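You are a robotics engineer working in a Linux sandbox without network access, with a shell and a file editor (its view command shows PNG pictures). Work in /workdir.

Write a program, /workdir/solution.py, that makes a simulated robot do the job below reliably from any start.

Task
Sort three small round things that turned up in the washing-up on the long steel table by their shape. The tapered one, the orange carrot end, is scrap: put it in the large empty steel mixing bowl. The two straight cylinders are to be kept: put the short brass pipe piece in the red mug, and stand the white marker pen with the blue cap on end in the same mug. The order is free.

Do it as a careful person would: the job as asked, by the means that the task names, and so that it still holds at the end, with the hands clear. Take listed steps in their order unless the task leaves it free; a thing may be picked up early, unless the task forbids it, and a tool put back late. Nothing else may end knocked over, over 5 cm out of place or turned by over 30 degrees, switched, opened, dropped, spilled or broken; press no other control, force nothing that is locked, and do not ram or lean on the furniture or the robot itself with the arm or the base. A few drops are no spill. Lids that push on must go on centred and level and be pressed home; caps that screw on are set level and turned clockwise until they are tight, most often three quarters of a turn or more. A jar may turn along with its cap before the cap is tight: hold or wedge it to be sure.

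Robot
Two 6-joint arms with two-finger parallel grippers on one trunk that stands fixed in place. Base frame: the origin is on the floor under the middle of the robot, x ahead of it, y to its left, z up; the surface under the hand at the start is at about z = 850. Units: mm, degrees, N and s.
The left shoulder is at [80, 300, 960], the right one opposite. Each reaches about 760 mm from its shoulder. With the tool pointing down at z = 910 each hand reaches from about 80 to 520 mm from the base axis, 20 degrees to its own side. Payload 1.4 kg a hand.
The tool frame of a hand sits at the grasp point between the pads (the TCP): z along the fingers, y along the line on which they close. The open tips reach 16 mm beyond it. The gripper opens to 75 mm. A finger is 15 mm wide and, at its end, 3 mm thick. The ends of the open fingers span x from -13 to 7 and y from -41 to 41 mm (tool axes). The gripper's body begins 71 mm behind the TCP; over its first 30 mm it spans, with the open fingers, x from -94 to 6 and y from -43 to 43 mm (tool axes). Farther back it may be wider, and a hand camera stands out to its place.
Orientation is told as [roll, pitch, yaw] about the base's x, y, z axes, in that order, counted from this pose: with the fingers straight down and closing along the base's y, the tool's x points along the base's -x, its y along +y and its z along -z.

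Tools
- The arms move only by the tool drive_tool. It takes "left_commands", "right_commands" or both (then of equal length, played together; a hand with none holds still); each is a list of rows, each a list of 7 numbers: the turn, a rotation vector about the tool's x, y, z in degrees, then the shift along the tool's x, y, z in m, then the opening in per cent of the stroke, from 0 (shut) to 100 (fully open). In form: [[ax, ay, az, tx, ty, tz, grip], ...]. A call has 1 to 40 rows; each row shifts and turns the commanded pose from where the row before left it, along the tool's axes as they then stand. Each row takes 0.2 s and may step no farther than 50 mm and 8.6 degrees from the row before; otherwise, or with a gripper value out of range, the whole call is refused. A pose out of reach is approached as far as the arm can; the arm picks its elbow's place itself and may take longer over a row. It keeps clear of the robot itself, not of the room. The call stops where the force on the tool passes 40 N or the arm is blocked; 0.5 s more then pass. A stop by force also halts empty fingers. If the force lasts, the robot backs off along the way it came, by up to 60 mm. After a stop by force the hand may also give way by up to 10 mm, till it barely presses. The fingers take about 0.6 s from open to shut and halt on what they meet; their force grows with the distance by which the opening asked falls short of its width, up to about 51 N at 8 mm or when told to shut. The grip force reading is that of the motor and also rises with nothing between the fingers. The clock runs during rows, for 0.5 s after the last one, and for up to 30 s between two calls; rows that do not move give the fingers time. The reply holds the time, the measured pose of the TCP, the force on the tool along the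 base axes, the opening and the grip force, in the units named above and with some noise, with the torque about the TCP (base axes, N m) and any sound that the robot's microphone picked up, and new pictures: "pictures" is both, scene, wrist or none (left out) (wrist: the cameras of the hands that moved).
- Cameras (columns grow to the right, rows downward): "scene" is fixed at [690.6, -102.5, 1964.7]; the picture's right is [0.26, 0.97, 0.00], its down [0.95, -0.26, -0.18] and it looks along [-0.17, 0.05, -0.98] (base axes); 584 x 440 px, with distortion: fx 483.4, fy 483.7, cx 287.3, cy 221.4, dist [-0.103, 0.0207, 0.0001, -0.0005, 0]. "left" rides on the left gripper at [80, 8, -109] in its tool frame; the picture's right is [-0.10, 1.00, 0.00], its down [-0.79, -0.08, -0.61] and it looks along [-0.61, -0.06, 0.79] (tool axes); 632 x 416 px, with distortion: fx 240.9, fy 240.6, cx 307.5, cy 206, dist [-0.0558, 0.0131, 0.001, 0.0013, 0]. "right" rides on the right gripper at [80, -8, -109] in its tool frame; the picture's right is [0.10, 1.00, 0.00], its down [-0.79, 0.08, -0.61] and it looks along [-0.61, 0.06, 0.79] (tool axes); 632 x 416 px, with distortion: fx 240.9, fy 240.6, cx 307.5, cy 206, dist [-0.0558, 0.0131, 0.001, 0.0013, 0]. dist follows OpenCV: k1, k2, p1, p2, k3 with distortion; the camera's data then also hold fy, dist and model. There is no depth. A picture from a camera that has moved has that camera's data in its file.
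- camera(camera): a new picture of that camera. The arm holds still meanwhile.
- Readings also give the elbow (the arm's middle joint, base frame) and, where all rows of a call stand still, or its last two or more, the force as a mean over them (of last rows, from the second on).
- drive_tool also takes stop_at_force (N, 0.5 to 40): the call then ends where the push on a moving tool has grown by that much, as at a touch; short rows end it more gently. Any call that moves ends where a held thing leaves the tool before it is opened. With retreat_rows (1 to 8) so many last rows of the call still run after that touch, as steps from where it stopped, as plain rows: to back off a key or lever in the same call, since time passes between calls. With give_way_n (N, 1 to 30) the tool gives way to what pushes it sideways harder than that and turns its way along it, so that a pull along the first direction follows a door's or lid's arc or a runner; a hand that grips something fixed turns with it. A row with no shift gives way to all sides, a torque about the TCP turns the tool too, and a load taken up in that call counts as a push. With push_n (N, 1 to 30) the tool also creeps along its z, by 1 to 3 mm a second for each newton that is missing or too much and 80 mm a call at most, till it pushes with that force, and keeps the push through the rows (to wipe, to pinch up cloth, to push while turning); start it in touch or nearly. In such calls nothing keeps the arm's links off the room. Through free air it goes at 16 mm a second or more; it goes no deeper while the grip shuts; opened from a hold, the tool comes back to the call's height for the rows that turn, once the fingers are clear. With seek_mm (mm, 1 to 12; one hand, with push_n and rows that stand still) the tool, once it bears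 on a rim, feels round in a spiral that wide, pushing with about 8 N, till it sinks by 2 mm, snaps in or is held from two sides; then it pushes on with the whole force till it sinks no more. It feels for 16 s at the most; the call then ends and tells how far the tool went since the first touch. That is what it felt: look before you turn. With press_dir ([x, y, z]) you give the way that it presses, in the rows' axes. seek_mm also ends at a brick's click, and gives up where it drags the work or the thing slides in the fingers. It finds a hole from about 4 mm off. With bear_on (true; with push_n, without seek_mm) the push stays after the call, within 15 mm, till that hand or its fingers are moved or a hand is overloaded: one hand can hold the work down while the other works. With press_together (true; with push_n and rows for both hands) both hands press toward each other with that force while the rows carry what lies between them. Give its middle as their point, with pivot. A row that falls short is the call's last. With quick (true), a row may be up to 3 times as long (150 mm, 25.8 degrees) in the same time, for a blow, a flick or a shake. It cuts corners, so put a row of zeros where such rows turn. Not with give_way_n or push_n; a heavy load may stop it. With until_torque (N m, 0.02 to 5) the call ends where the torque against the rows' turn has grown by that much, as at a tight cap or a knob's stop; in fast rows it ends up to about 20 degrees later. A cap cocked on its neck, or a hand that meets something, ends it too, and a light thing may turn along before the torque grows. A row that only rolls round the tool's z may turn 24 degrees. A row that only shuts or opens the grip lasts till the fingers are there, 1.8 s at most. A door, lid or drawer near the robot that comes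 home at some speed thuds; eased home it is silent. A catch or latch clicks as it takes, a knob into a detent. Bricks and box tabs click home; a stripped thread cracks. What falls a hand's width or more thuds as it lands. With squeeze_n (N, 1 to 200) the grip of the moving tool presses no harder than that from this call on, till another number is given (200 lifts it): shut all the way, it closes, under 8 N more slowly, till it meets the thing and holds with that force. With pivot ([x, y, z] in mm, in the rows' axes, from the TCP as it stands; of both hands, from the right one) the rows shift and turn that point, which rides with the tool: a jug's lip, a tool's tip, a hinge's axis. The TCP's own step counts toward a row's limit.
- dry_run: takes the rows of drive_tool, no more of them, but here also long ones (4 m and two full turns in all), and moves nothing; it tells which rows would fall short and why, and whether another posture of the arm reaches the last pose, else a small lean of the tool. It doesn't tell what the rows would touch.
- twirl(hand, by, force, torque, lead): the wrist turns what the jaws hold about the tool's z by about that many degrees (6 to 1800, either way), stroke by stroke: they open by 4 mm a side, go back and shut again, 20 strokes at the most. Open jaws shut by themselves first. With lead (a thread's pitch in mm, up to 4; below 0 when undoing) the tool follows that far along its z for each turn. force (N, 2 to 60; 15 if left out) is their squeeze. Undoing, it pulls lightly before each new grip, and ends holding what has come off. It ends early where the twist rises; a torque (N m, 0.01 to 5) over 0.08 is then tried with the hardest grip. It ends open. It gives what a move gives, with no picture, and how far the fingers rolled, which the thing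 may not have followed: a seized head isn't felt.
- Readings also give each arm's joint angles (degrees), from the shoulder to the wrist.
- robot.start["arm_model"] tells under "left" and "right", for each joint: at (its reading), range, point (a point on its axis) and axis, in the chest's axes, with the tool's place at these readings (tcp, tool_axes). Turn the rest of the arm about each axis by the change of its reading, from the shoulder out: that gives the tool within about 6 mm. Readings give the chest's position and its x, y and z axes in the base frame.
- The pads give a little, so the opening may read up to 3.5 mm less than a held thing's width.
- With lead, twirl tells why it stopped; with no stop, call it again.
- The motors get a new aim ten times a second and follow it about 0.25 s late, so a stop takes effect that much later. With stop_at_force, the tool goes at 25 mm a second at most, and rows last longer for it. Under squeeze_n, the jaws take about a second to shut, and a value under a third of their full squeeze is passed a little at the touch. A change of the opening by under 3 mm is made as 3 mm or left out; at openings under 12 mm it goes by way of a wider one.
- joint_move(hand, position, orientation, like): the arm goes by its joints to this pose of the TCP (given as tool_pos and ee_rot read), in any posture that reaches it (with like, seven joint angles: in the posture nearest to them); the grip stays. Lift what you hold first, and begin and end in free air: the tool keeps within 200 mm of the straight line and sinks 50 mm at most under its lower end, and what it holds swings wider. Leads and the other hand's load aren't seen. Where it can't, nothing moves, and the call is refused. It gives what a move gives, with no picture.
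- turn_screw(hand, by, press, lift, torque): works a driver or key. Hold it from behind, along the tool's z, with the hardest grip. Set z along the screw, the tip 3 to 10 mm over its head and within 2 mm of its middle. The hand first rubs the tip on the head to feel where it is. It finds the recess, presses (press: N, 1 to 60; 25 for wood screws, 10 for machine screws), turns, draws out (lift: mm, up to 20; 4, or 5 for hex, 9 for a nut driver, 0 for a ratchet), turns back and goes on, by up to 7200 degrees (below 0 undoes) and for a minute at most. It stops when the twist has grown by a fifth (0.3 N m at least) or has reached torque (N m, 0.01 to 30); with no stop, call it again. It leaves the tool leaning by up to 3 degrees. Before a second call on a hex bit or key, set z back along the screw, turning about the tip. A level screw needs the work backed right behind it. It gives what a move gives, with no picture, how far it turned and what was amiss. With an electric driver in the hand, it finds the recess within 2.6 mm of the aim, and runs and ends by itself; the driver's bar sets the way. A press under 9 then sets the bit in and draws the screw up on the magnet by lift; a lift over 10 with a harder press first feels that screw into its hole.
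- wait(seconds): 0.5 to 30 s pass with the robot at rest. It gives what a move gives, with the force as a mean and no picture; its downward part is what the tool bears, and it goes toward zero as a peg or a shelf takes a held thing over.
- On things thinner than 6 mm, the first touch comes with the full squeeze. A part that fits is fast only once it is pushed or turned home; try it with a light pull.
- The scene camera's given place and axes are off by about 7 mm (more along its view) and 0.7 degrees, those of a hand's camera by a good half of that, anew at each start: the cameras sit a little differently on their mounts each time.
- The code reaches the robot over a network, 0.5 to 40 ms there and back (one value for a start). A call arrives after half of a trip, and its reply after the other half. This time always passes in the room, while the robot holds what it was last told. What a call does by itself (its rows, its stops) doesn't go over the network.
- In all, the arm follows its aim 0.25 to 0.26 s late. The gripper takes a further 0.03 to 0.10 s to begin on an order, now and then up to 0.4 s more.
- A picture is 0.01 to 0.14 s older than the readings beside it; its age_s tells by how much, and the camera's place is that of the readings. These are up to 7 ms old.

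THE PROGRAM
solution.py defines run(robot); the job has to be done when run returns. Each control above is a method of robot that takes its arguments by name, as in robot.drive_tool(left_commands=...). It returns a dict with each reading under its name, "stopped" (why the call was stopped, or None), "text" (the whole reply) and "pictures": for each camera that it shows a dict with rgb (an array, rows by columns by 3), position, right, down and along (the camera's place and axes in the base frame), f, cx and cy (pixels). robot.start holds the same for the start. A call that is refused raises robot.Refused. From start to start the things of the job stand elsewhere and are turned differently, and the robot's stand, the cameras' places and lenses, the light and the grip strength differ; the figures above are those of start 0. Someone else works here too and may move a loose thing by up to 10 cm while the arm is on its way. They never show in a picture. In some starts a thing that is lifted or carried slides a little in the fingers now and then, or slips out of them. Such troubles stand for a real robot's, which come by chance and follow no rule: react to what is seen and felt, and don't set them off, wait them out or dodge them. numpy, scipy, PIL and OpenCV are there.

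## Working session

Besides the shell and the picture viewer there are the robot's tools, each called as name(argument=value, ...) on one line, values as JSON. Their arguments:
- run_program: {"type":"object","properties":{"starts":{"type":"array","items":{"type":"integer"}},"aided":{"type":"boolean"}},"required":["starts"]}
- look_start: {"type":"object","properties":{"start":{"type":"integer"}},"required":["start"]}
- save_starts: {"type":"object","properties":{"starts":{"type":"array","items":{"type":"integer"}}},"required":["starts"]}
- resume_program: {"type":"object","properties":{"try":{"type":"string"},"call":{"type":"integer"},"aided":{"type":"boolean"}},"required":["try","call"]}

Start 0 reads:
time: 0.0
left_tool_pos: [397.1, 297.2, 884.2]
left_ee_rot: [-0.2, -0.1, -0.6]
left_ft_force: [-0.8, 0.1, -0.7]
left_ft_torque: [0.0, 0.0, -0.05]
left_opening: 75.0
left_gripper_force: 0.0
left_joint angles: [0.4, 26.7, 0.0, 93.4, 59.8, 89.8, -0.2]
left_elbow: [199.1, 299.0, 1195.9]
right_tool_pos: [499.2, -300.8, 879.8]
right_ee_rot: [0.4, -0.7, 0.0]
right_ft_force: [0.8, 0.3, -0.4]
right_ft_torque: [0.01, 0.03, 0.03]
right_opening: 75.0
right_gripper_force: 0.1
right_joint angles: [-0.2, 52.0, 0.0, 52.2, 75.1, 89.6, -0.3]
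right_elbow: [288.0, -301.1, 1123.0]
chest position: [-0.0, 0.1, 960.0]
chest axes: [[1.0, 0.0, 0.0], [0.0, 1.0, 0.0], [0.0, 0.0, 1.0]]
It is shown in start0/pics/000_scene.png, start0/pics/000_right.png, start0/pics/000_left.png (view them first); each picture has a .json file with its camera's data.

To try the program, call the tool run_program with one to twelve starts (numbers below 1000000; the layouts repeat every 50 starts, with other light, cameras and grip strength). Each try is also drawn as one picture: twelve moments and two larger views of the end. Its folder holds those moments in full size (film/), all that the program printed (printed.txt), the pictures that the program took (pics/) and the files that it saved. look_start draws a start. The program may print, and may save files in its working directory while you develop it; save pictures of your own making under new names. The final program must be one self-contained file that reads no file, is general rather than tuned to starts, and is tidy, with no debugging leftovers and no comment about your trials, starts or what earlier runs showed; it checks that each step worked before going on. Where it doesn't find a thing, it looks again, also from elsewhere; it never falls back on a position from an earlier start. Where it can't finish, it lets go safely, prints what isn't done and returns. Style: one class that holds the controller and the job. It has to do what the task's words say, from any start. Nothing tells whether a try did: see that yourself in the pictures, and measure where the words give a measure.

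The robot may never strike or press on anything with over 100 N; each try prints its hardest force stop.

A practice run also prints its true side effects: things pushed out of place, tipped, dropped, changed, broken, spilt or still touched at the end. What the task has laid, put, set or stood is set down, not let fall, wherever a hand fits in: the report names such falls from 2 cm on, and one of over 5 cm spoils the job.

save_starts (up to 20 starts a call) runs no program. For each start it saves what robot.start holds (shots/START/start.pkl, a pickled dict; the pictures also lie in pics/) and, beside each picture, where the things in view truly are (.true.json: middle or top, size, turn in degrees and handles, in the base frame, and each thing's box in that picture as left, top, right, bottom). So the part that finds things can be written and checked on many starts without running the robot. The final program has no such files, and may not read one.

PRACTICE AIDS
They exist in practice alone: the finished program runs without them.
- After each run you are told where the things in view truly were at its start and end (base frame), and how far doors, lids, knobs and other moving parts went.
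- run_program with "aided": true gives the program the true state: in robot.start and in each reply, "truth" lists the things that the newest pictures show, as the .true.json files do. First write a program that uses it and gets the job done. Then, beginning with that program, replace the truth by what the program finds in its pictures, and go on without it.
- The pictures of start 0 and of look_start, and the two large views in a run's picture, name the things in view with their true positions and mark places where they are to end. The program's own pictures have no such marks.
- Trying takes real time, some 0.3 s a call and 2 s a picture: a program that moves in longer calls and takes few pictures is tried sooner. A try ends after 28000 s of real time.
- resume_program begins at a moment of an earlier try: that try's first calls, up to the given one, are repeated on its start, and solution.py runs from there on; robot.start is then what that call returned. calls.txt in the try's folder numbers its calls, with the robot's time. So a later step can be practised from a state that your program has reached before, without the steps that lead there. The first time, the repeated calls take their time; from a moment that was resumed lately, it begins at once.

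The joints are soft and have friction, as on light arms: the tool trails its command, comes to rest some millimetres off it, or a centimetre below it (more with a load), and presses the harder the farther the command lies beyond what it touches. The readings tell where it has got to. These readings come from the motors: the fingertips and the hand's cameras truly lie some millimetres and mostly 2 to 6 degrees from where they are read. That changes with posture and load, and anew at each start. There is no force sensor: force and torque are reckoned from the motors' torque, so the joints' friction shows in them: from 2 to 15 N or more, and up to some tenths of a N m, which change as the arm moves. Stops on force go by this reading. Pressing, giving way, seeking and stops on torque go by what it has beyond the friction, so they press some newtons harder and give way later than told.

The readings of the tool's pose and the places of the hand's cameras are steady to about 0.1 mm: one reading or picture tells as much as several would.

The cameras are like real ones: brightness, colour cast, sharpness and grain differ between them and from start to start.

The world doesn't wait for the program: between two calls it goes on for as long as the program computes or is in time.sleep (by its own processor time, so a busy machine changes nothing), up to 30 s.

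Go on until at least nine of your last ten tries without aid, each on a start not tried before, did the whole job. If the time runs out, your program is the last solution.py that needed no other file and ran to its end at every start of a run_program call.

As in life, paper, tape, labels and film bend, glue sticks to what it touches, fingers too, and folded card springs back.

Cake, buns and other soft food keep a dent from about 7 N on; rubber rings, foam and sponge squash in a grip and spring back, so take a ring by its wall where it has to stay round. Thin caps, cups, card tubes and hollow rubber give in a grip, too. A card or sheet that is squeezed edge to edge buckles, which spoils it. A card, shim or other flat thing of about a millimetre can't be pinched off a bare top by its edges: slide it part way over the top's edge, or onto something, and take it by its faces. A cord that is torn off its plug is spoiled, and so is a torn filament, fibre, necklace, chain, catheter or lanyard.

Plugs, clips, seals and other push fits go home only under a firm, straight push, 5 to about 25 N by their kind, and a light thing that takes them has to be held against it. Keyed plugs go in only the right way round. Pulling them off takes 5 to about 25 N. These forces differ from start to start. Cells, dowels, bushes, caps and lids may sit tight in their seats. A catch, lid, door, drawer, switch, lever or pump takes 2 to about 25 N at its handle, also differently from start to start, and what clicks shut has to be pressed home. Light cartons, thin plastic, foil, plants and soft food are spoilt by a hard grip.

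```bash
cd /workdir; ls -laR . | head -50; for f in start0/pics/*.json; do echo $f; cat $f; echo; done; nproc; free -g; python3 -c "import cv2, numpy, scipy; print(cv2.__version__, numpy.__version__, scipy.__version__)"; pip list 2>/dev/null
```

```text
.:
total 16
drwxr-xr-x  4 agent agent 4096 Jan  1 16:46 .
drwxr-xr-x 22 root  root  4096 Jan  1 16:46 ..
drwxr-xr-x  2 agent agent 4096 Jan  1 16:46 pics
drwxr-xr-x  3 agent agent 4096 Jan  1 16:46 start0

./pics:
total 8
drwxr-xr-x 2 agent agent 4096 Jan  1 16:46 .
drwxr-xr-x 4 agent agent 4096 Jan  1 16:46 ..

./start0:
total 12
drwxr-xr-x 3 agent agent 4096 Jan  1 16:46 .
drwxr-xr-x 4 agent agent 4096 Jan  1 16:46 ..
drwxr-xr-x 2 agent agent 4096 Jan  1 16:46 pics

./start0/pics:
total 956
drwxr-xr-x 2 agent agent   4096 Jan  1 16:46 .
drwxr-xr-x 3 agent agent   4096 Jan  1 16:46 ..
-rw-r--r-- 1 agent agent    273 Jan  1  1970 000_left.json
-rw-r--r-- 1 agent agent 321699 Jan  1  1970 000_left.png
-rw-r--r-- 1 agent agent    271 Jan  1  1970 000_right.json
-rw-r--r-- 1 agent agent 257859 Jan  1  1970 000_right.png
-rw-r--r-- 1 agent agent    273 Jan  1  1970 000_scene.json
-rw-r--r-- 1 agent agent 376740 Jan  1  1970 000_scene.png
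start0/pics/000_left.json
{"position": [317.3, 306.7, 994.7], "right": [0.1074, 0.9942, -0.0042], "down": [0.7864, -0.0824, 0.6122], "along": [0.6083, -0.069, -0.7907], "f": 240.9, "cx": 307.5, "cy": 206.0, "fy": 240.6, "dist": [-0.0558, 0.0131, 0.001, 0.0013, 0], "model": "radial", "age_s": 0.043}
start0/pics/000_right.json
{"position": [417.3, -309.3, 988.8], "right": [-0.0988, 0.9951, 0.0054], "down": [0.78, 0.0742, 0.6214], "along": [0.6179, 0.0657, -0.7835], "f": 240.9, "cx": 307.5, "cy": 206.0, "fy": 240.6, "dist": [-0.0558, 0.0131, 0.001, 0.0013, 0], "model": "radial", "age_s": 0.032}
start0/pics/000_scene.json
{"position": [690.6, -102.5, 1964.7], "right": [0.2613, 0.9653, 0.0], "down": [0.9498, -0.2571, -0.1783], "along": [-0.1721, 0.0466, -0.984], "f": 483.4, "cx": 287.3, "cy": 221.4, "fy": 483.7, "dist": [-0.103, 0.0207, 0.0001, -0.0005, 0], "model": "radial", "age_s": 0.046}
2
               total        used        free      shared  buff/cache   available
Mem:               3           0           3           0           0           3
Swap:              0           0           0
4.12.0 2.3.5 1.16.1
```

View /workdir/start0/pics/000_scene.png

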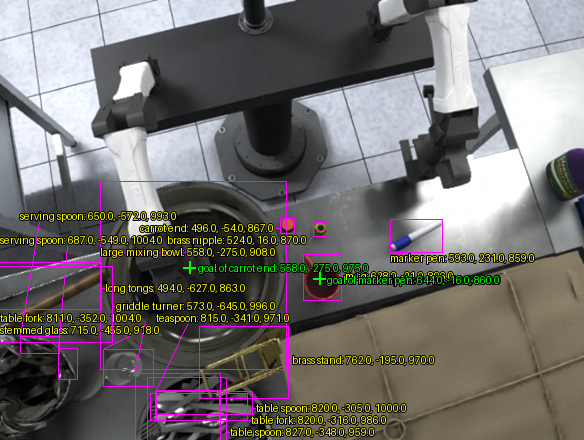

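View /workdir/start0/pics/000_right.png

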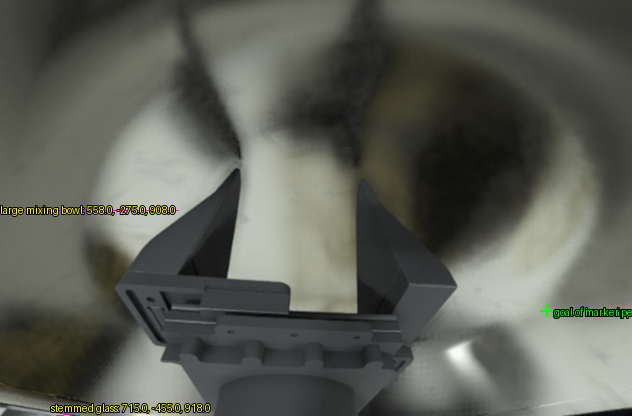

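View /workdir/start0/pics/000_left.png

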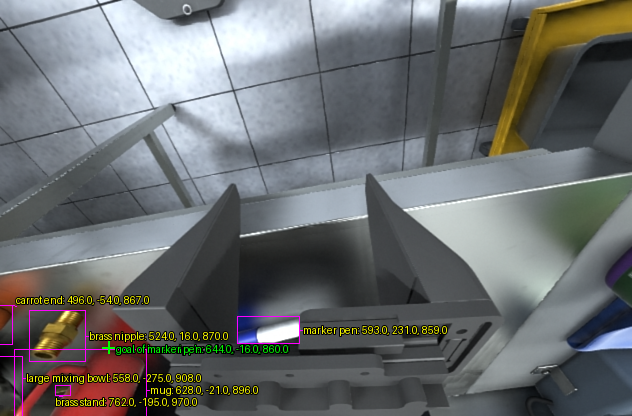

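save_starts(starts=[0,1,2,3,4,5,6,7,8,9,10,11,12,13,14,15,16,17,18,19])

```text
shots/0: start.pkl, pics/000_scene.true.json, pics/000_right.true.json, pics/000_left.true.json
shots/1: start.pkl, pics/000_scene.true.json, pics/000_right.true.json, pics/000_left.true.json
shots/2: start.pkl, pics/000_scene.true.json, pics/000_right.true.json, pics/000_left.true.json
shots/3: start.pkl, pics/000_scene.true.json, pics/000_right.true.json, pics/000_left.true.json
shots/4: start.pkl, pics/000_scene.true.json, pics/000_right.true.json, pics/000_left.true.json
shots/5: start.pkl, pics/000_scene.true.json, pics/000_right.true.json, pics/000_left.true.json
shots/6: start.pkl, pics/000_scene.true.json, pics/000_right.true.json, pics/000_left.true.json
shots/7: start.pkl, pics/000_scene.true.json, pics/000_right.true.json, pics/000_left.true.json
shots/8: start.pkl, pics/000_scene.true.json, pics/000_right.true.json, pics/000_left.true.json
start 9: the simulator could not run this start; take another
shots/10: start.pkl, pics/000_scene.true.json, pics/000_right.true.json, pics/000_left.true.json
shots/11: start.pkl, pics/000_scene.true.json, pics/000_right.true.json, pics/000_left.true.json
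shots/12: start.pkl, pics/000_scene.true.json, pics/000_right.true.json, pics/000_left.true.json
shots/13: start.pkl, pics/000_scene.true.json, pics/000_right.true.json, pics/000_left.true.json
shots/14: start.pkl, pics/000_scene.true.json, pics/000_right.true.json, pics/000_left.true.json
shots/15: start.pkl, pics/000_scene.true.json, pics/000_right.true.json, pics/000_left.true.json
shots/16: start.pkl, pics/000_scene.true.json, pics/000_right.true.json, pics/000_left.true.json
shots/17: start.pkl, pics/000_scene.true.json, pics/000_right.true.json, pics/000_left.true.json
shots/18: start.pkl, pics/000_scene.true.json, pics/000_right.true.json, pics/000_left.true.json
shots/19: start.pkl, pics/000_scene.true.json, pics/000_right.true.json, pics/000_left.true.json
```

look_start(start=1)

```text
time: 0.0
left_tool_pos: [399.0, 303.4, 885.6]
left_ee_rot: [0.4, -0.5, 0.1]
left_ft_force: [-0.3, 0.5, -0.3]
left_ft_torque: [-0.03, 0.01, -0.02]
left_opening: 75.1
left_gripper_force: 0.1
left_joint angles: [-0.3, 26.6, 0.0, 93.2, 59.6, 90.4, -0.2]
left_elbow: [197.9, 301.1, 1196.1]
right_tool_pos: [293.1, -378.0, 884.6]
right_ee_rot: [-0.3, -0.2, -0.2]
right_ft_force: [-0.5, 0.5, -0.6]
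right_ft_torque: [0.03, -0.01, -0.02]
right_opening: 75.1
right_gripper_force: 0.0
right_joint angles: [-15.6, 7.3, 0.0, 119.0, 53.3, 90.2, -15.4]
right_elbow: [112.0, -314.0, 1221.8]
chest position: [-0.0, -0.0, 960.0]
chest axes: [[1.0, 0.0, 0.0], [0.0, 1.0, 0.0], [0.0, 0.0, 1.0]]
pictures: runs/002_start1/pics/000_scene.png, runs/002_start1/pics/000_right.png, runs/002_start1/pics/000_left.png
```

save_starts(starts=[20,21,22,23,24,25,26,27,28,29])

```text
shots/20: start.pkl, pics/000_scene.true.json, pics/000_right.true.json, pics/000_left.true.json
shots/21: start.pkl, pics/000_scene.true.json, pics/000_right.true.json, pics/000_left.true.json
shots/22: start.pkl, pics/000_scene.true.json, pics/000_right.true.json, pics/000_left.true.json
shots/23: start.pkl, pics/000_scene.true.json, pics/000_right.true.json, pics/000_left.true.json
shots/24: start.pkl, pics/000_scene.true.json, pics/000_right.true.json, pics/000_left.true.json
shots/25: start.pkl, pics/000_scene.true.json, pics/000_right.true.json, pics/000_left.true.json
shots/26: start.pkl, pics/000_scene.true.json, pics/000_right.true.json, pics/000_left.true.json
shots/27: start.pkl, pics/000_scene.true.json, pics/000_right.true.json, pics/000_left.true.json
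shots/28: start.pkl, pics/000_scene.true.json, pics/000_right.true.json, pics/000_left.true.json
shots/29: start.pkl, pics/000_scene.true.json, pics/000_right.true.json, pics/000_left.true.json
```

```bash
cd /workdir; ls shots shots/0 shots/0/pics; cat shots/0/pics/000_scene.true.json; python3 -c "
import pickle
s=pickle.load(open('shots/0/start.pkl','rb'))
for k,v in s.items():
    if k=='pictures':
        for c,p in v.items():
            print(c,{a:(b.shape if hasattr(b,'shape') and b.ndim==3 else b) for a,b in p.items()})
    else: print(k,repr(v))
"
```

```text
shots:
0
1
10
11
12
13
14
15
16
17
18
19
2
20
21
22
23
24
25
26
27
28
29
3
4
5
6
7
8

shots/0:
pics
start.pkl

shots/0/pics:
000_left.json
000_left.png
000_left.true.json
000_right.json
000_right.png
000_right.true.json
000_scene.json
000_scene.png
000_scene.true.json
{"time_s": 0.0, "things": [{"name": "carrot end", "centre": [496.0, -54.0, 867.0], "size": [33.0, 33.0, 34.0], "yaw": 44.0, "tilt": 0, "foot_top_z": [850.0, 884.0], "box": [280, 218, 294, 233]}, {"name": "large mixing bowl", "centre": [558.0, -275.0, 908.0], "size": [370.0, 370.0, 116.0], "yaw": -90.0, "tilt": 0, "foot_top_z": [850.0, 966.0], "box": [100, 181, 286, 369]}, {"name": "brass nipple", "centre": [524.0, 16.0, 870.0], "size": [32.0, 28.0, 40.0], "yaw": -145.0, "tilt": 0, "foot_top_z": [850.0, 890.0], "box": [313, 222, 327, 236]}, {"name": "mug", "centre": [628.0, -21.0, 896.0], "size": [112.0, 78.0, 92.0], "yaw": -164.0, "tilt": 0, "foot_top_z": [850.0, 942.0], "box": [303, 254, 341, 300]}, {"name": "marker pen", "centre": [593.0, 231.0, 859.0], "size": [133.0, 24.0, 21.0], "yaw": -76.0, "tilt": 23, "foot_top_z": [844.0, 874.0], "box": [390, 219, 442, 252]}, {"name": "stemmed glass", "centre": [715.0, -455.0, 918.0], "size": [64.0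, 62.0, 135.0], "yaw": -90.0, "tilt": 0, "foot_top_z": [850.0, 985.0], "box": [103, 349, 153, 386]}, {"name": "brass stand", "centre": [762.0, -195.0, 970.0], "size": [163.0, 74.0, 241.0], "yaw": -82.0, "tilt": 0, "foot_top_z": [850.0, 1090.0], "box": [199, 326, 288, 398]}, {"name": "long tongs", "centre": [494.0, -627.0, 863.0], "size": [315.0, 49.0, 26.0], "yaw": -77.0, "tilt": 0, "foot_top_z": [850.0, 876.0], "box": [-17, 262, 101, 309]}, {"name": "teaspoon", "centre": [815.0, -341.0, 971.0], "size": [127.0, 27.0, 11.0], "yaw": -86.0, "tilt": 4, "foot_top_z": [962.0, 981.0], "box": [156, 390, 219, 420]}, {"name": "serving spoon", "centre": [687.0, -549.0, 1004.0], "size": [283.0, 64.0, 21.0], "yaw": 99.0, "tilt": 64, "foot_top_z": [870.0, 1138.0], "box": [58, 348, 77, 379]}, {"name": "table spoon", "centre": [820.0, -305.0, 1000.0], "size": [186.0, 40.0, 15.0], "yaw": -110.0, "tilt": 1, "foot_top_z": [991.0, 1009.0], "box": [155, 391, 252, 414]}, {"name": "table fork", "centre": [820.0, -316.0, 986.0], "size": [186.0, 25.0, 15.0], "yaw": -96.0, "tilt": 6, "foot_top_z": [972.0, 1000.0], "box": [150, 393, 247, 420]}, {"name": "serving spoon", "centre": [650.0, -572.0, 993.0], "size": [283.0, 64.0, 21.0], "yaw": 136.0, "tilt": 101, "foot_top_z": [851.0, 1135.0], "box": [20, 336, 59, 353]}, {"name": "table fork", "centre": [811.0, -352.0, 1004.0], "size": [186.0, 25.0, 15.0], "yaw": -68.0, "tilt": 9, "foot_top_z": [990.0, 1018.0], "box": [135, 373, 220, 442]}, {"name": "griddle turner", "centre": [573.0, -645.0, 996.0], "size": [420.0, 60.0, 25.0], "yaw": -75.0, "tilt": 7, "foot_top_z": [963.0, 1030.0], "box": [-17, 266, 112, 342]}, {"name": "table spoon", "centre": [827.0, -348.0, 959.0], "size": [186.0, 40.0, 15.0], "yaw": -65.0, "tilt": 8, "foot_top_z": [947.0, 971.0],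 "box": [147, 377, 226, 444]}]}stopped None
text 'time: 0.0\nleft_tool_pos: [397.1, 297.2, 884.2]\nleft_ee_rot: [-0.2, -0.1, -0.6]\nleft_ft_force: [-0.8, 0.1, -0.7]\nleft_ft_torque: [0.0, 0.0, -0.05]\nleft_opening: 75.0\nleft_gripper_force: 0.0\nleft_joint angles: [0.4, 26.7, 0.0, 93.4, 59.8, 89.8, -0.2]\nleft_elbow: [199.1, 299.0, 1195.9]\nright_tool_pos: [499.2, -300.8, 879.8]\nright_ee_rot: [0.4, -0.7, 0.0]\nright_ft_force: [0.8, 0.3, -0.4]\nright_ft_torque: [0.01, 0.03, 0.03]\nright_opening: 75.0\nright_gripper_force: 0.1\nright_joint angles: [-0.2, 52.0, 0.0, 52.2, 75.1, 89.6, -0.3]\nright_elbow: [288.0, -301.1, 1123.0]\nchest position: [-0.0, 0.1, 960.0]\nchest axes: [[1.0, 0.0, 0.0], [0.0, 1.0, 0.0], [0.0, 0.0, 1.0]]'
time 0.0
left_tool_pos [397.1, 297.2, 884.2]
left_ee_rot [-0.2, -0.1, -0.6]
left_ft_force [-0.8, 0.1, -0.7]
left_ft_torque [0.0, 0.0, -0.05]
left_opening 75.0
left_gripper_force 0.0
left_joint angles [0.4, 26.7, 0.0, 93.4, 59.8, 89.8, -0.2]
left_elbow [199.1, 299.0, 1195.9]
right_tool_pos [499.2, -300.8, 879.8]
right_ee_rot [0.4, -0.7, 0.0]
right_ft_force [0.8, 0.3, -0.4]
right_ft_torque [0.01, 0.03, 0.03]
right_opening 75.0
right_gripper_force 0.1
right_joint angles [-0.2, 52.0, 0.0, 52.2, 75.1, 89.6, -0.3]
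right_elbow [288.0, -301.1, 1123.0]
chest position [-0.0, 0.1, 960.0]
chest axes [[1.0, 0.0, 0.0], [0.0, 1.0, 0.0], [0.0, 0.0, 1.0]]
scene {'position': array([ 690.6, -102.5, 1964.7]), 'right': array([0.2613, 0.9653, 0.    ]), 'down': array([ 0.9498, -0.2571, -0.1783]), 'along': array([-0.1721,  0.0466, -0.984 ]), 'f': 483.4, 'cx': 287.3, 'cy': 221.4, 'fy': 483.7, 'dist': array([-1.03e-01,  2.07e-02,  1.00e-04, -5.00e-04,  0.00e+00]), 'model': 'radial', 'age_s': 0.046, 'rgb': (440, 584, 3)}
right {'position': array([ 417.3, -309.3,  988.8]), 'right': array([-0.0988,  0.9951,  0.0054]), 'down': array([0.78  , 0.0742, 0.6214]), 'along': array([ 0.6179,  0.0657, -0.7835]), 'f': 240.9, 'cx': 307.5, 'cy': 206.0, 'fy': 240.6, 'dist': array([-0.0558,  0.0131,  0.001 ,  0.0013,  0.    ]), 'model': 'radial', 'age_s': 0.032, 'rgb': (416, 632, 3)}
left {'position': array([317.3, 306.7, 994.7]), 'right': array([ 0.1074,  0.9942, -0.0042]), 'down': array([ 0.7864, -0.0824,  0.6122]), 'along': array([ 0.6083, -0.069 , -0.7907]), 'f': 240.9, 'cx': 307.5, 'cy': 206.0, 'fy': 240.6, 'dist': array([-0.0558,  0.0131,  0.001 ,  0.0013,  0.    ]), 'model': 'radial', 'age_s': 0.043, 'rgb': (416, 632, 3)}
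arm_model {'left': {'at': [0.39, 26.75, 0.0, 93.39, 59.78, 89.8, -0.2], 'range': [[-148.0, 173.0], [-88.0, 118.0], [0.0, 0.0], [2.0, 175.0], [-88.0, 88.0], [2.0, 178.0], [-118.0, 118.0]], 'point': [[60.0, 300.0, -40.9], [80.0, 299.8, 0.0], [80.0, 299.8, 0.0], [198.8, 299.0, 235.8], [440.8, 297.4, 164.6], [480.4, 297.2, 90.7], [441.0, 297.3, 55.3]], 'axis': [[0.0, 0.0, -1.0], [0.0067, 1.0, 0.0], [0.0, 0.0, 0.0], [0.0067, 1.0, 0.0], [0.0067, 1.0, 0.0], [1.0, -0.0067, 0.0014], [-0.0014, 0.0036, 1.0]], 'slides': [False, False, False, False, False, False, False], 'tcp': [397.1, 297.3, -75.7], 'tool_axes': [[-0.9999, 0.0102, -0.0014], [0.0102, 0.9999, -0.0035], [0.0014, -0.0036, -1.0]]}, 'right': {'at': [-0.25, 51.96, 0.0, 52.25, 75.05, 89.59, -0.28], 'range': [[-148.0, 173.0], [-88.0, 118.0], [0.0, 0.0], [2.0, 175.0], [-88.0, 88.0], [2.0, 178.0], [-118.0, 118.0]], 'point': [[60.0, -300.0, -40.9], [80.0, -300.1, 0.0], [80.0, -300.1, 0.0], [287.9, -301.0, 162.7], [540.2, -302.0, 160.7], [580.6, -302.2, 87.2], [541.6, -301.8, 51.4]], 'axis': [[0.0, 0.0, 1.0], [0.0043, 1.0, 0.0], [0.0, 0.0, 0.0], [0.0043, 1.0, 0.0], [0.0043, 1.0, 0.0], [-0.9999, 0.0043, -0.0129], [0.0129, 0.0071, -0.9999]], 'slides': [False, False, False, False, False, False, False], 'tcp': [499.3, -300.9, -80.2], 'tool_axes': [[-0.9999, -0.0006, -0.0129], [-0.0007, 1.0, 0.0071], [0.0129, 0.0071, -0.9999]]}}
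```

View /workdir/runs/002_start1/pics/000_scene.png

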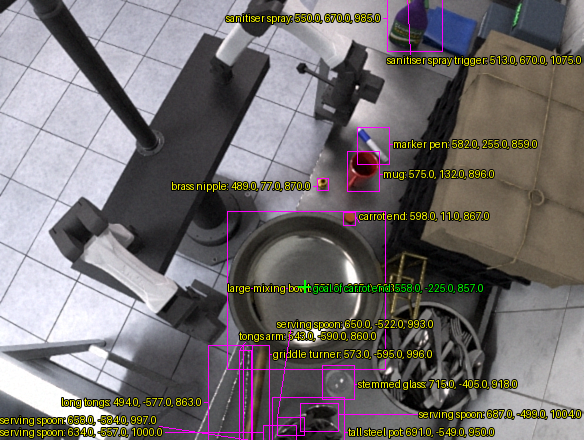

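```bash
cd /workdir; mkdir -p dev; cat > dev/tab.py <<'E'
import pickle,json,glob,os,numpy as np,cv2
ss=sorted(int(x) for x in os.listdir('shots'))
for s in ss:
    st=pickle.load(open(f'shots/{s}/start.pkl','rb'))
    T={}
    for c in ('scene','left','right'):
        for t in json.load(open(f'shots/{s}/pics/000_{c}.true.json'))['things']:
            T.setdefault(t['name'],t)
    p=st['pictures']['scene']
    print(s,'cam',p['position'],round(p['f']),p['rgb'].shape,'L',st['left_tool_pos'],'R',st['right_tool_pos'], st['pictures']['left']['rgb'].shape, st['pictures']['left']['f'])
    for n in ('carrot end','brass nipple','mug','marker pen','large mixing bowl'):
        t=T.get(n)
        print('    ',n,t and (t['centre'],t['size'],t['yaw'],t['tilt'],t['foot_top_z']))
E
python3 dev/tab.py | head -100
cat > dev/mont.py <<'E'
import pickle,sys,numpy as np,cv2,os
def tile(ims,n):
    h=max(i.shape[0] for i in ims);w=max(i.shape[1] for i in ims)
    rows=(len(ims)+n-1)//n
    o=np.zeros((rows*h,n*w,3),np.uint8)
    for k,i in enumerate(ims):
        o[(k//n)*h:(k//n)*h+i.shape[0],(k%n)*w:(k%n)*w+i.shape[1]]=i
    return o
if __name__=='__main__':
    ims=[]
    for s in sys.argv[3:]:
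        st=pickle.load(open(f'shots/{s}/start.pkl','rb'))
        i=st['pictures'][sys.argv[2]]['rgb'][...,::-1].copy()
        cv2.putText(i,s,(5,20),0,0.7,(0,255,255),2)
        ims.append(i)
    cv2.imwrite(sys.argv[1],tile(ims,3))
E
python3 dev/mont.py dev/m1.png scene 0 2 3 4 5 6 7 8 10
```

```text
0 cam [ 690.6 -102.5 1964.7] 483 (440, 584, 3) L [397.1, 297.2, 884.2] R [499.2, -300.8, 879.8] (416, 632, 3) 240.9
     carrot end ([496.0, -54.0, 867.0], [33.0, 33.0, 34.0], 44.0, 0, [850.0, 884.0])
     brass nipple ([524.0, 16.0, 870.0], [32.0, 28.0, 40.0], -145.0, 0, [850.0, 890.0])
     mug ([628.0, -21.0, 896.0], [112.0, 78.0, 92.0], -164.0, 0, [850.0, 942.0])
     marker pen ([593.0, 231.0, 859.0], [133.0, 24.0, 21.0], -76.0, 23, [844.0, 874.0])
     large mixing bowl ([558.0, -275.0, 908.0], [370.0, 370.0, 116.0], -90.0, 0, [850.0, 966.0])
1 cam [ 544.7 -319.6 1927.7] 386 (440, 584, 3) L [399.0, 303.4, 885.6] R [293.1, -378.0, 884.6] (416, 632, 3) 240.9
     carrot end ([598.0, 11.0, 867.0], [33.0, 33.0, 34.0], 7.0, 0, [850.0, 884.0])
     brass nipple ([489.0, 77.0, 870.0], [32.0, 28.0, 40.0], 77.0, 0, [850.0, 890.0])
     mug ([575.0, 132.0, 896.0], [112.0, 78.0, 92.0], -104.0, 0, [850.0, 942.0])
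     marker pen ([582.0, 255.0, 859.0], [133.0, 24.0, 21.0], 150.0, 23, [844.0, 874.0])
     large mixing bowl ([558.0, -225.0, 908.0], [370.0, 370.0, 116.0], -90.0, 0, [850.0, 966.0])
2 cam [ 397.6  -10.7 1984.6] 444 (440, 584, 3) L [394.2, 299.8, 888.6] R [306.4, -298.3, 884.5] (416, 632, 3) 240.9
     carrot end ([623.0, -43.0, 867.0], [33.0, 33.0, 34.0], 113.0, 0, [850.0, 884.0])
     brass nipple ([510.0, 107.0, 870.0], [32.0, 28.0, 40.0], -148.0, 0, [850.0, 890.0])
     mug ([633.0, 57.0, 896.0], [112.0, 78.0, 92.0], -17.0, 0, [850.0, 942.0])
     marker pen ([586.0, 196.0, 859.0], [133.0, 24.0, 21.0], 154.0, 23, [844.0, 874.0])
     large mixing bowl ([608.0, -275.0, 908.0], [370.0, 370.0, 116.0], -90.0, 0, [850.0, 966.0])
3 cam [ 169.6 -157.4 1930.7] 516 (440, 584, 3) L [398.8, 299.9, 886.5] R [306.9, -300.5, 884.5] (416, 632, 3) 240.9
     carrot end ([629.0, -103.0, 867.0], [33.0, 33.0, 34.0], 144.0, 0, [850.0, 884.0])
     brass nipple ([537.0, 74.0, 870.0], [32.0, 28.0, 40.0], -92.0, 0, [850.0, 890.0])
     mug ([673.0, 15.0, 896.0], [112.0, 78.0, 92.0], 168.0, 0, [850.0, 942.0])
     marker pen ([582.0, 213.0, 859.0], [133.0, 24.0, 21.0], 67.0, 23, [844.0, 874.0])
     large mixing bowl ([608.0, -325.0, 908.0], [370.0, 370.0, 116.0], -90.0, 0, [850.0, 966.0])
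4 cam [ 463.5  112.4 1963.6] 469 (440, 584, 3) L [398.2, 300.2, 885.0] R [496.3, -300.1, 877.8] (416, 632, 3) 240.9
     carrot end ([514.0, 40.0, 867.0], [33.0, 33.0, 34.0], 38.0, 0, [850.0, 884.0])
     brass nipple ([503.0, 107.0, 870.0], [32.0, 28.0, 40.0], 18.0, 0, [850.0, 890.0])
     mug ([611.0, 77.0, 896.0], [112.0, 78.0, 92.0], -84.0, 0, [850.0, 942.0])
     marker pen ([552.0, 207.0, 859.0], [133.0, 24.0, 21.0], 128.0, 23, [844.0, 874.0])
     large mixing bowl ([558.0, -275.0, 908.0], [370.0, 370.0, 116.0], -90.0, 0, [850.0, 966.0])
5 cam [ 570.8 -113.  1971.2] 401 (440, 584, 3) L [398.3, 297.3, 885.7] R [306.9, -299.7, 884.7] (416, 632, 3) 240.9
     carrot end ([515.0, 35.0, 867.0], [33.0, 33.0, 34.0], 120.0, 0, [850.0, 884.0])
     brass nipple ([617.0, 143.0, 870.0], [32.0, 28.0, 40.0], 171.0, 0, [850.0, 890.0])
     mug ([669.0, 47.0, 896.0], [112.0, 78.0, 92.0], 8.0, 0, [850.0, 942.0])
     marker pen ([557.0, 257.0, 859.0], [133.0, 24.0, 21.0], 171.0, 23, [844.0, 874.0])
     large mixing bowl ([608.0, -225.0, 908.0], [370.0, 370.0, 116.0], -90.0, 0, [850.0, 966.0])
6 cam [ 623.5   -6.9 1998.5] 500 (440, 584, 3) L [393.7, 301.2, 892.1] R [496.6, -297.1, 876.1] (416, 632, 3) 240.9
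     carrot end ([470.0, -63.0, 867.0], [33.0, 33.0, 34.0], -78.0, 0, [850.0, 884.0])
     brass nipple ([537.0, -18.0, 870.0], [32.0, 28.0, 40.0], 85.0, 0, [850.0, 890.0])
     mug ([636.0, -59.0, 896.0], [112.0, 78.0, 92.0], -82.0, 0, [850.0, 942.0])
     marker pen ([482.0, 121.0, 859.0], [133.0, 24.0, 21.0], 123.0, 23, [844.0, 874.0])
     large mixing bowl ([558.0, -325.0, 908.0], [370.0, 370.0, 116.0], -90.0, 0, [850.0, 966.0])
7 cam [ 721.3 -503.7 2277.3] 512 (440, 584, 3) L [399.0, 301.1, 884.1] R [496.7, -297.0, 877.1] (416, 632, 3) 240.9
     carrot end ([470.0, -52.0, 867.0], [33.0, 33.0, 34.0], 76.0, 0, [850.0, 884.0])
     brass nipple ([595.0, 73.0, 870.0], [32.0, 28.0, 40.0], -84.0, 0, [850.0, 890.0])
     mug ([614.0, -30.0, 896.0], [112.0, 78.0, 92.0], 154.0, 0, [850.0, 942.0])
     marker pen ([584.0, 173.0, 859.0], [133.0, 24.0, 21.0], -18.0, 23, [844.0, 874.0])
     large mixing bowl ([558.0, -325.0, 908.0], [370.0, 370.0, 116.0], -90.0, 0, [850.0, 966.0])
8 cam [ 259.3   82.  1942.8] 452 (440, 584, 3) L [396.5, 302.9, 884.7] R [499.6, -300.2, 879.1] (416, 632, 3) 240.9
     carrot end ([495.0, 77.0, 867.0], [33.0, 33.0, 34.0], -57.0, 0, [850.0, 884.0])
     brass nipple ([511.0, 0.0, 870.0], [32.0, 28.0, 40.0], -53.0, 0, [850.0, 890.0])
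     mug ([621.0, 56.0, 896.0], [112.0, 78.0, 92.0], 96.0, 0, [850.0, 942.0])
     marker pen ([549.0, 234.0, 859.0], [133.0, 24.0, 21.0], -120.0, 23, [844.0, 874.0])
     large mixing bowl ([558.0, -275.0, 908.0], [370.0, 370.0, 116.0], -90.0, 0, [850.0, 966.0])
10 cam [ 380.6  222.7 1926.5] 474 (440, 584, 3) L [397.4, 300.9, 884.5] R [497.4, -296.4, 877.4] (416, 632, 3) 240.9
     carrot end ([500.0, -49.0, 867.0], [33.0, 33.0, 34.0], 76.0, 0, [850.0, 884.0])
     brass nipple ([509.0, 15.0, 870.0], [32.0, 28.0, 40.0], 170.0, 0, [850.0, 890.0])
     mug ([621.0, 12.0, 896.0], [112.0, 78.0, 92.0], 112.0, 0, [850.0, 942.0])
     marker pen ([600.0, 180.0, 859.0], [133.0, 24.0, 21.0], -4.0, 23, [844.0, 874.0])
     large mixing bowl ([558.0, -275.0, 908.0], [370.0, 370.0, 116.0], -90.0, 0, [850.0, 966.0])
11 cam [ 206.7  -22.6 1953.2] 544 (440, 584, 3) L [397.5, 302.7, 885.0] R [498.5, -300.7, 875.9] (416, 632, 3) 240.9
     carrot end ([523.0, -41.0, 867.0], [33.0, 33.0, 34.0], 174.0, 0, [850.0, 884.0])
     brass nipple ([512.0, 21.0, 870.0], [32.0, 28.0, 40.0], 122.0, 0, [850.0, 890.0])
     mug ([627.0, 48.0, 896.0], [112.0, 78.0, 92.0], 62.0, 0, [850.0, 942.0])
     marker pen ([559.0, 296.0, 859.0], [133.0, 24.0, 21.0], 37.0, 23, [844.0, 874.0])
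     large mixing bowl ([558.0, -275.0, 908.0], [370.0, 370.0, 116.0], -90.0, 0, [850.0, 966.0])
12 cam [ 563.4 -243.  1973. ] 369 (440, 584, 3) L [396.9, 299.6, 885.2] R [293.0, -378.1, 884.8] (416, 632, 3) 240.9
     carrot end ([475.0, 126.0, 867.0], [33.0, 33.0, 34.0], -4.0, 0, [850.0, 884.0])
     brass nipple ([530.0, 171.0, 870.0], [32.0, 28.0, 40.0], 159.0, 0, [850.0, 890.0])
     mug ([622.0, 48.0, 896.0], [112.0, 78.0, 92.0], -116.0, 0, [850.0, 942.0])
     marker pen ([502.0, 316.0, 859.0], [133.0, 24.0, 21.0], 105.0, 23, [844.0, 874.0])
     large mixing bowl ([558.0, -225.0, 908.0], [370.0, 370.0, 116.0], -90.0, 0, [850.0, 966.0])
13 cam [ 319.4   48.8 1968.9] 515 (440, 584, 3) L [398.0, 299.4, 885.8] R [294.8, -378.5, 885.0] (416, 632, 3) 240.9
     carrot end ([478.0, 30.0, 867.0], [33.0, 33.0, 34.0], 78.0, 0, [850.0, 884.0])
     brass nipple ([489.0, 104.0, 870.0], [32.0, 28.0, 40.0], 128.0, 0, [850.0, 890.0])
     mug ([616.0, 79.0, 896.0], [112.0, 78.0, 92.0], 170.0, 0, [850.0, 942.0])
     marker pen ([585.0, 288.0, 859.0], [133.0, 24.0, 21.0], 141.0, 23, [844.0, 874.0])
     large mixing bowl ([559.0, -225.0, 908.0], [370.0, 370.0, 116.0], -90.0, 0, [850.0, 966.0])
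14 cam [ 220.5 -218.8 1924.8] 484 (440, 584, 3) L [396.9, 299.6, 885.1] R [306.4, -302.5, 884.3] (416, 632, 3) 240.9
     carrot end ([548.0, -54.0, 867.0], [33.0, 33.0, 34.0], 147.0, 0, [850.0, 884.0])
     brass nipple ([579.0, 30.0, 870.0], [32.0, 28.0, 40.0], -41.0, 0, [850.0, 890.0])
     mug ([677.0, 92.0, 896.0], [112.0, 78.0, 92.0], -178.0, 0, [850.0, 942.0])
     marker pen ([591.0, 260.0, 859.0], [133.0, 24.0, 21.0], -75.0, 23, [844.0, 874.0])
     large mixing bowl ([608.0, -275.0, 908.0], [370.0, 370.0, 116.0], -90.0, 0, [850.0, 966.0])
15 cam [ 317.6  145.  1971.2] 460 (440, 584, 3) L [398.2, 297.7, 884.9] R [498.3, -301.0, 878.2] (416, 632, 3) 240.9
     carrot end ([478.0, 26.0, 867.0], [33.0, 33.0, 34.0], 141.0, 0, [850.0, 884.0])
     brass nipple ([518.0, 96.0, 870.0], [32.0, 28.0, 40.0], 125.0, 0, [850.0, 890.0])
     mug ([628.0, 68.0, 896.0], [112.0, 78.0, 92.0], 108.0, 0, [850.0, 942.0])
     marker pen ([633.0, 277.0, 859.0], [133.0, 24.0, 21.0], -88.0, 23, [844.0, 874.0])
     large mixing bowl ([558.0, -275.0, 908.0], [370.0, 370.0, 116.0], -90.0, 0, [850.0, 966.0])
16 cam [ 751.8  187.4 1939.4] 478 (440, 584, 3) L [395.7, 300.0, 887.2] R [306.8, -300.2, 884.5] (416, 632, 3) 240.9
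     carrot end ([528.0, -25.0, 867.0], [33.0, 33.0, 34.0], 142.0, 0, [850.0, 884.0])
     brass nipple ([524.0, 104.0, 870.0], [32.0, 28.0, 40.0], 166.0, 0, [850.0, 890.0])
     mug ([664.0, -11.0, 896.0], [112.0, 78.0, 92.0], -159.0, 0, [850.0, 942.0])
     marker pen ([555.0, 263.0, 859.0], [133.0, 24.0, 21.0], -50.0, 23, [844.0, 874.0])
     large mixing bowl ([608.0, -275.0, 908.0], [370.0, 370.0, 116.0], -90.0, 0, [850.0, 966.0])
17 cam [ 576.5 -236.3 1949.4] 386 (440, 584, 3) L [395.7, 299.1, 885.9] R [293.6, -377.3, 884.8] (416, 632, 3) 240.9
     carrot end ([474.0, 2.0, 867.0], [33.0, 33.0, 34.0], -95.0, 0, [850.0, 884.0])
     brass nipple ([620.0, 175.0, 870.0], [32.0, 28.0, 40.0], 44.0, 0, [850.0, 890.0])
     mug ([625.0, 59.0, 896.0], [112.0, 78.0, 92.0], -7.0, 0, [850.0, 942.0])
```

View /workdir/dev/m1.png

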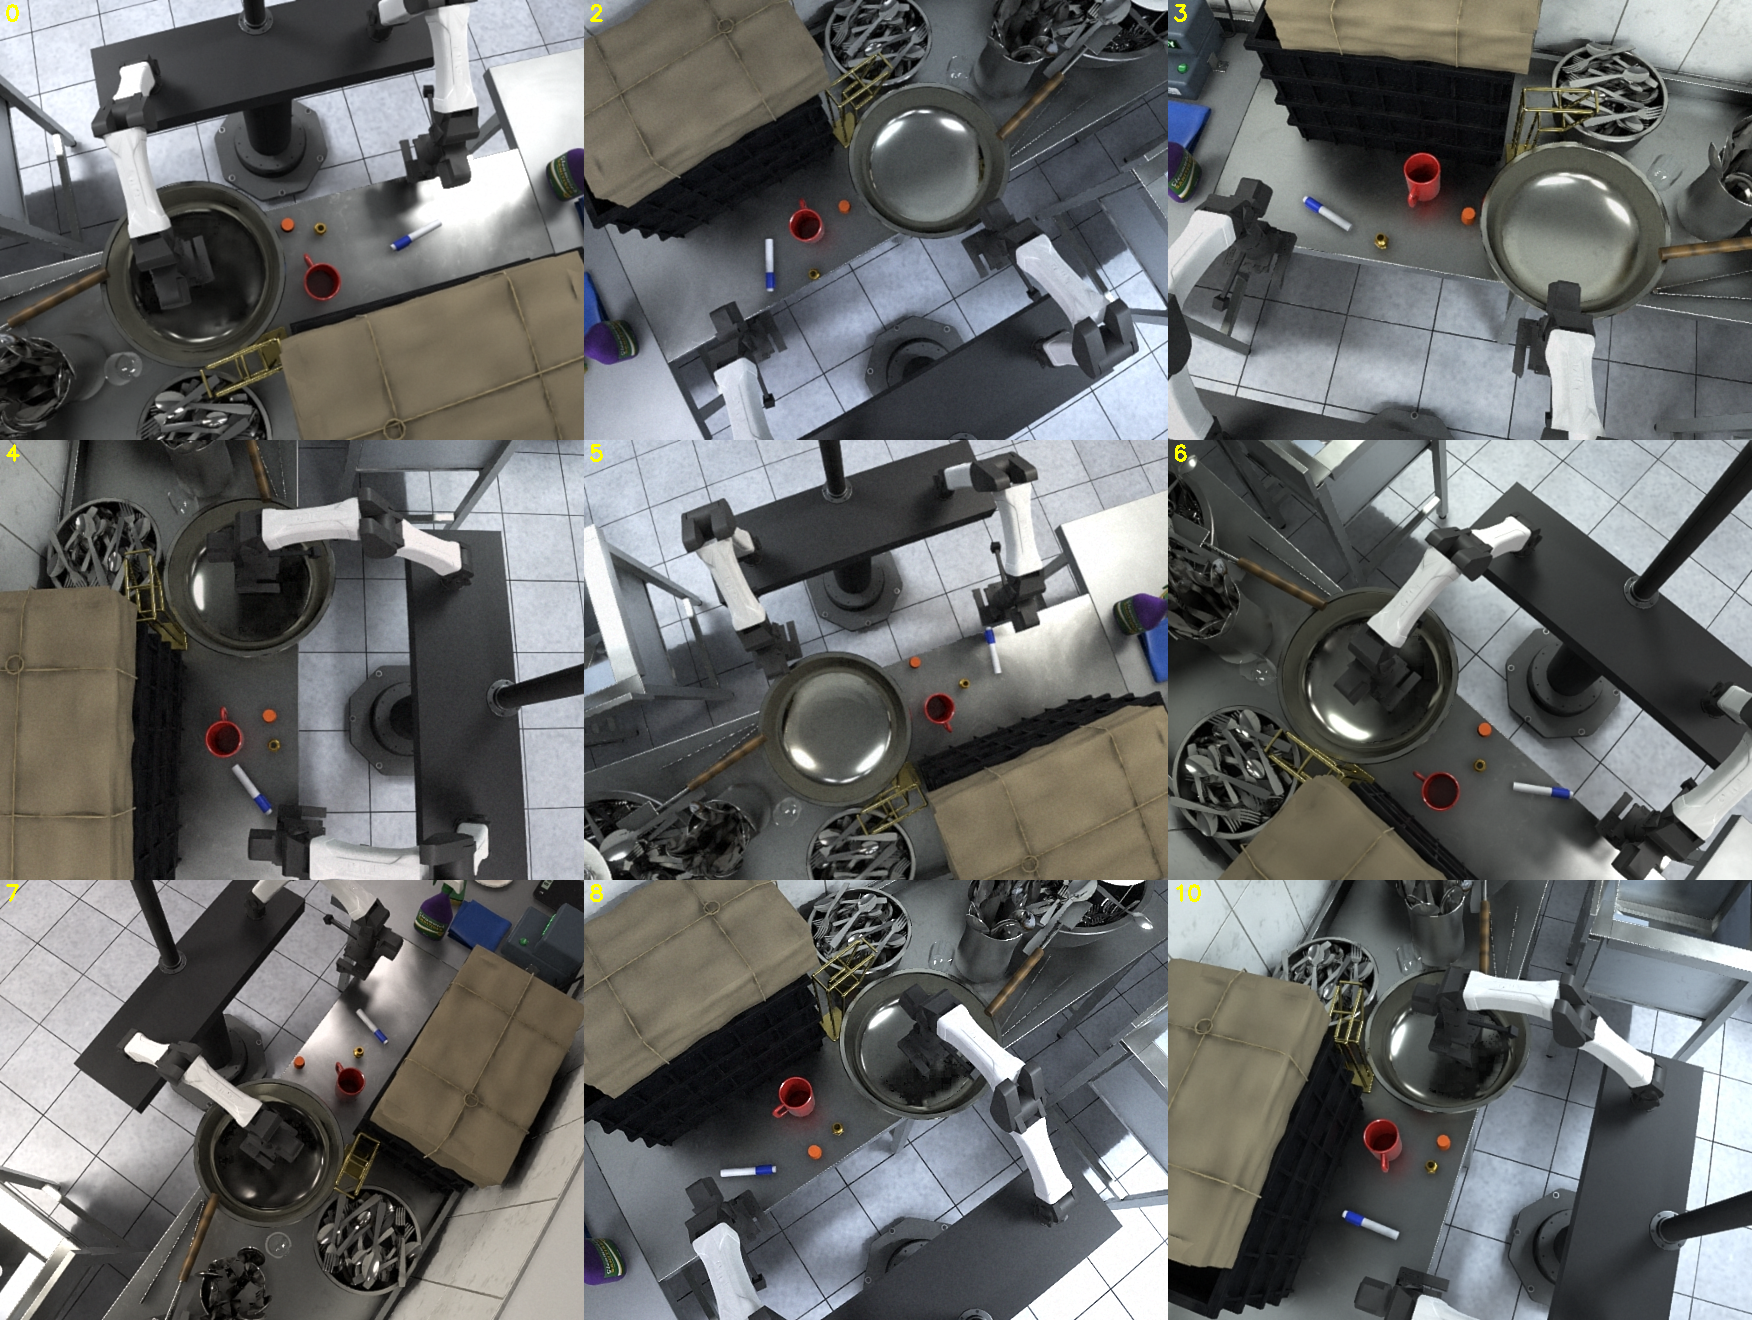

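```bash
cd /workdir; cat > dev/tab2.py <<'E'
import pickle,json,glob,os,numpy as np,cv2
ss=sorted(int(x) for x in os.listdir('shots'))
O={}
for s in ss:
    st=pickle.load(open(f'shots/{s}/start.pkl','rb'))
    T={}
    for c in ('scene','left','right'):
        for t in json.load(open(f'shots/{s}/pics/000_{c}.true.json'))['things']:
            T.setdefault(t['name'],t)
    print(s,' '.join(f"{n[:4]}({T[n]['centre'][0]:.0f},{T[n]['centre'][1]:.0f},{T[n]['yaw']:.0f})" if n in T else n+'?' for n in ('carrot end','brass nipple','mug','marker pen','large mixing bowl')), st['right_tool_pos'][:2])
    b=np.array(T['large mixing bowl']['centre'])*[1,1,0]
    for n,t in T.items(): O.setdefault(n,[]).append((np.array(t['centre'])-b,t['size'],t['yaw'],t['foot_top_z']))
for n,v in O.items(): print(n,len(v),v[0])
E
python3 dev/tab2.py; python3 dev/mont.py dev/m1.png left 1 2 3 4 5 6
```

```text
0 carr(496,-54,44) bras(524,16,-145) mug(628,-21,-164) mark(593,231,-76) larg(558,-275,-90) [499.2, -300.8]
1 carr(598,11,7) bras(489,77,77) mug(575,132,-104) mark(582,255,150) larg(558,-225,-90) [293.1, -378.0]Traceback (most recent call last):
  File "/workdir/dev/tab2.py", line 12, in <module>
    for n,t in T.items(): O.setdefault(n,[]).append((np.array(t['centre'])-b,t['size'],t['yaw'],t['foot_top_z']))
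                                                                             ~^^^^^^^^
KeyError: 'size'
```

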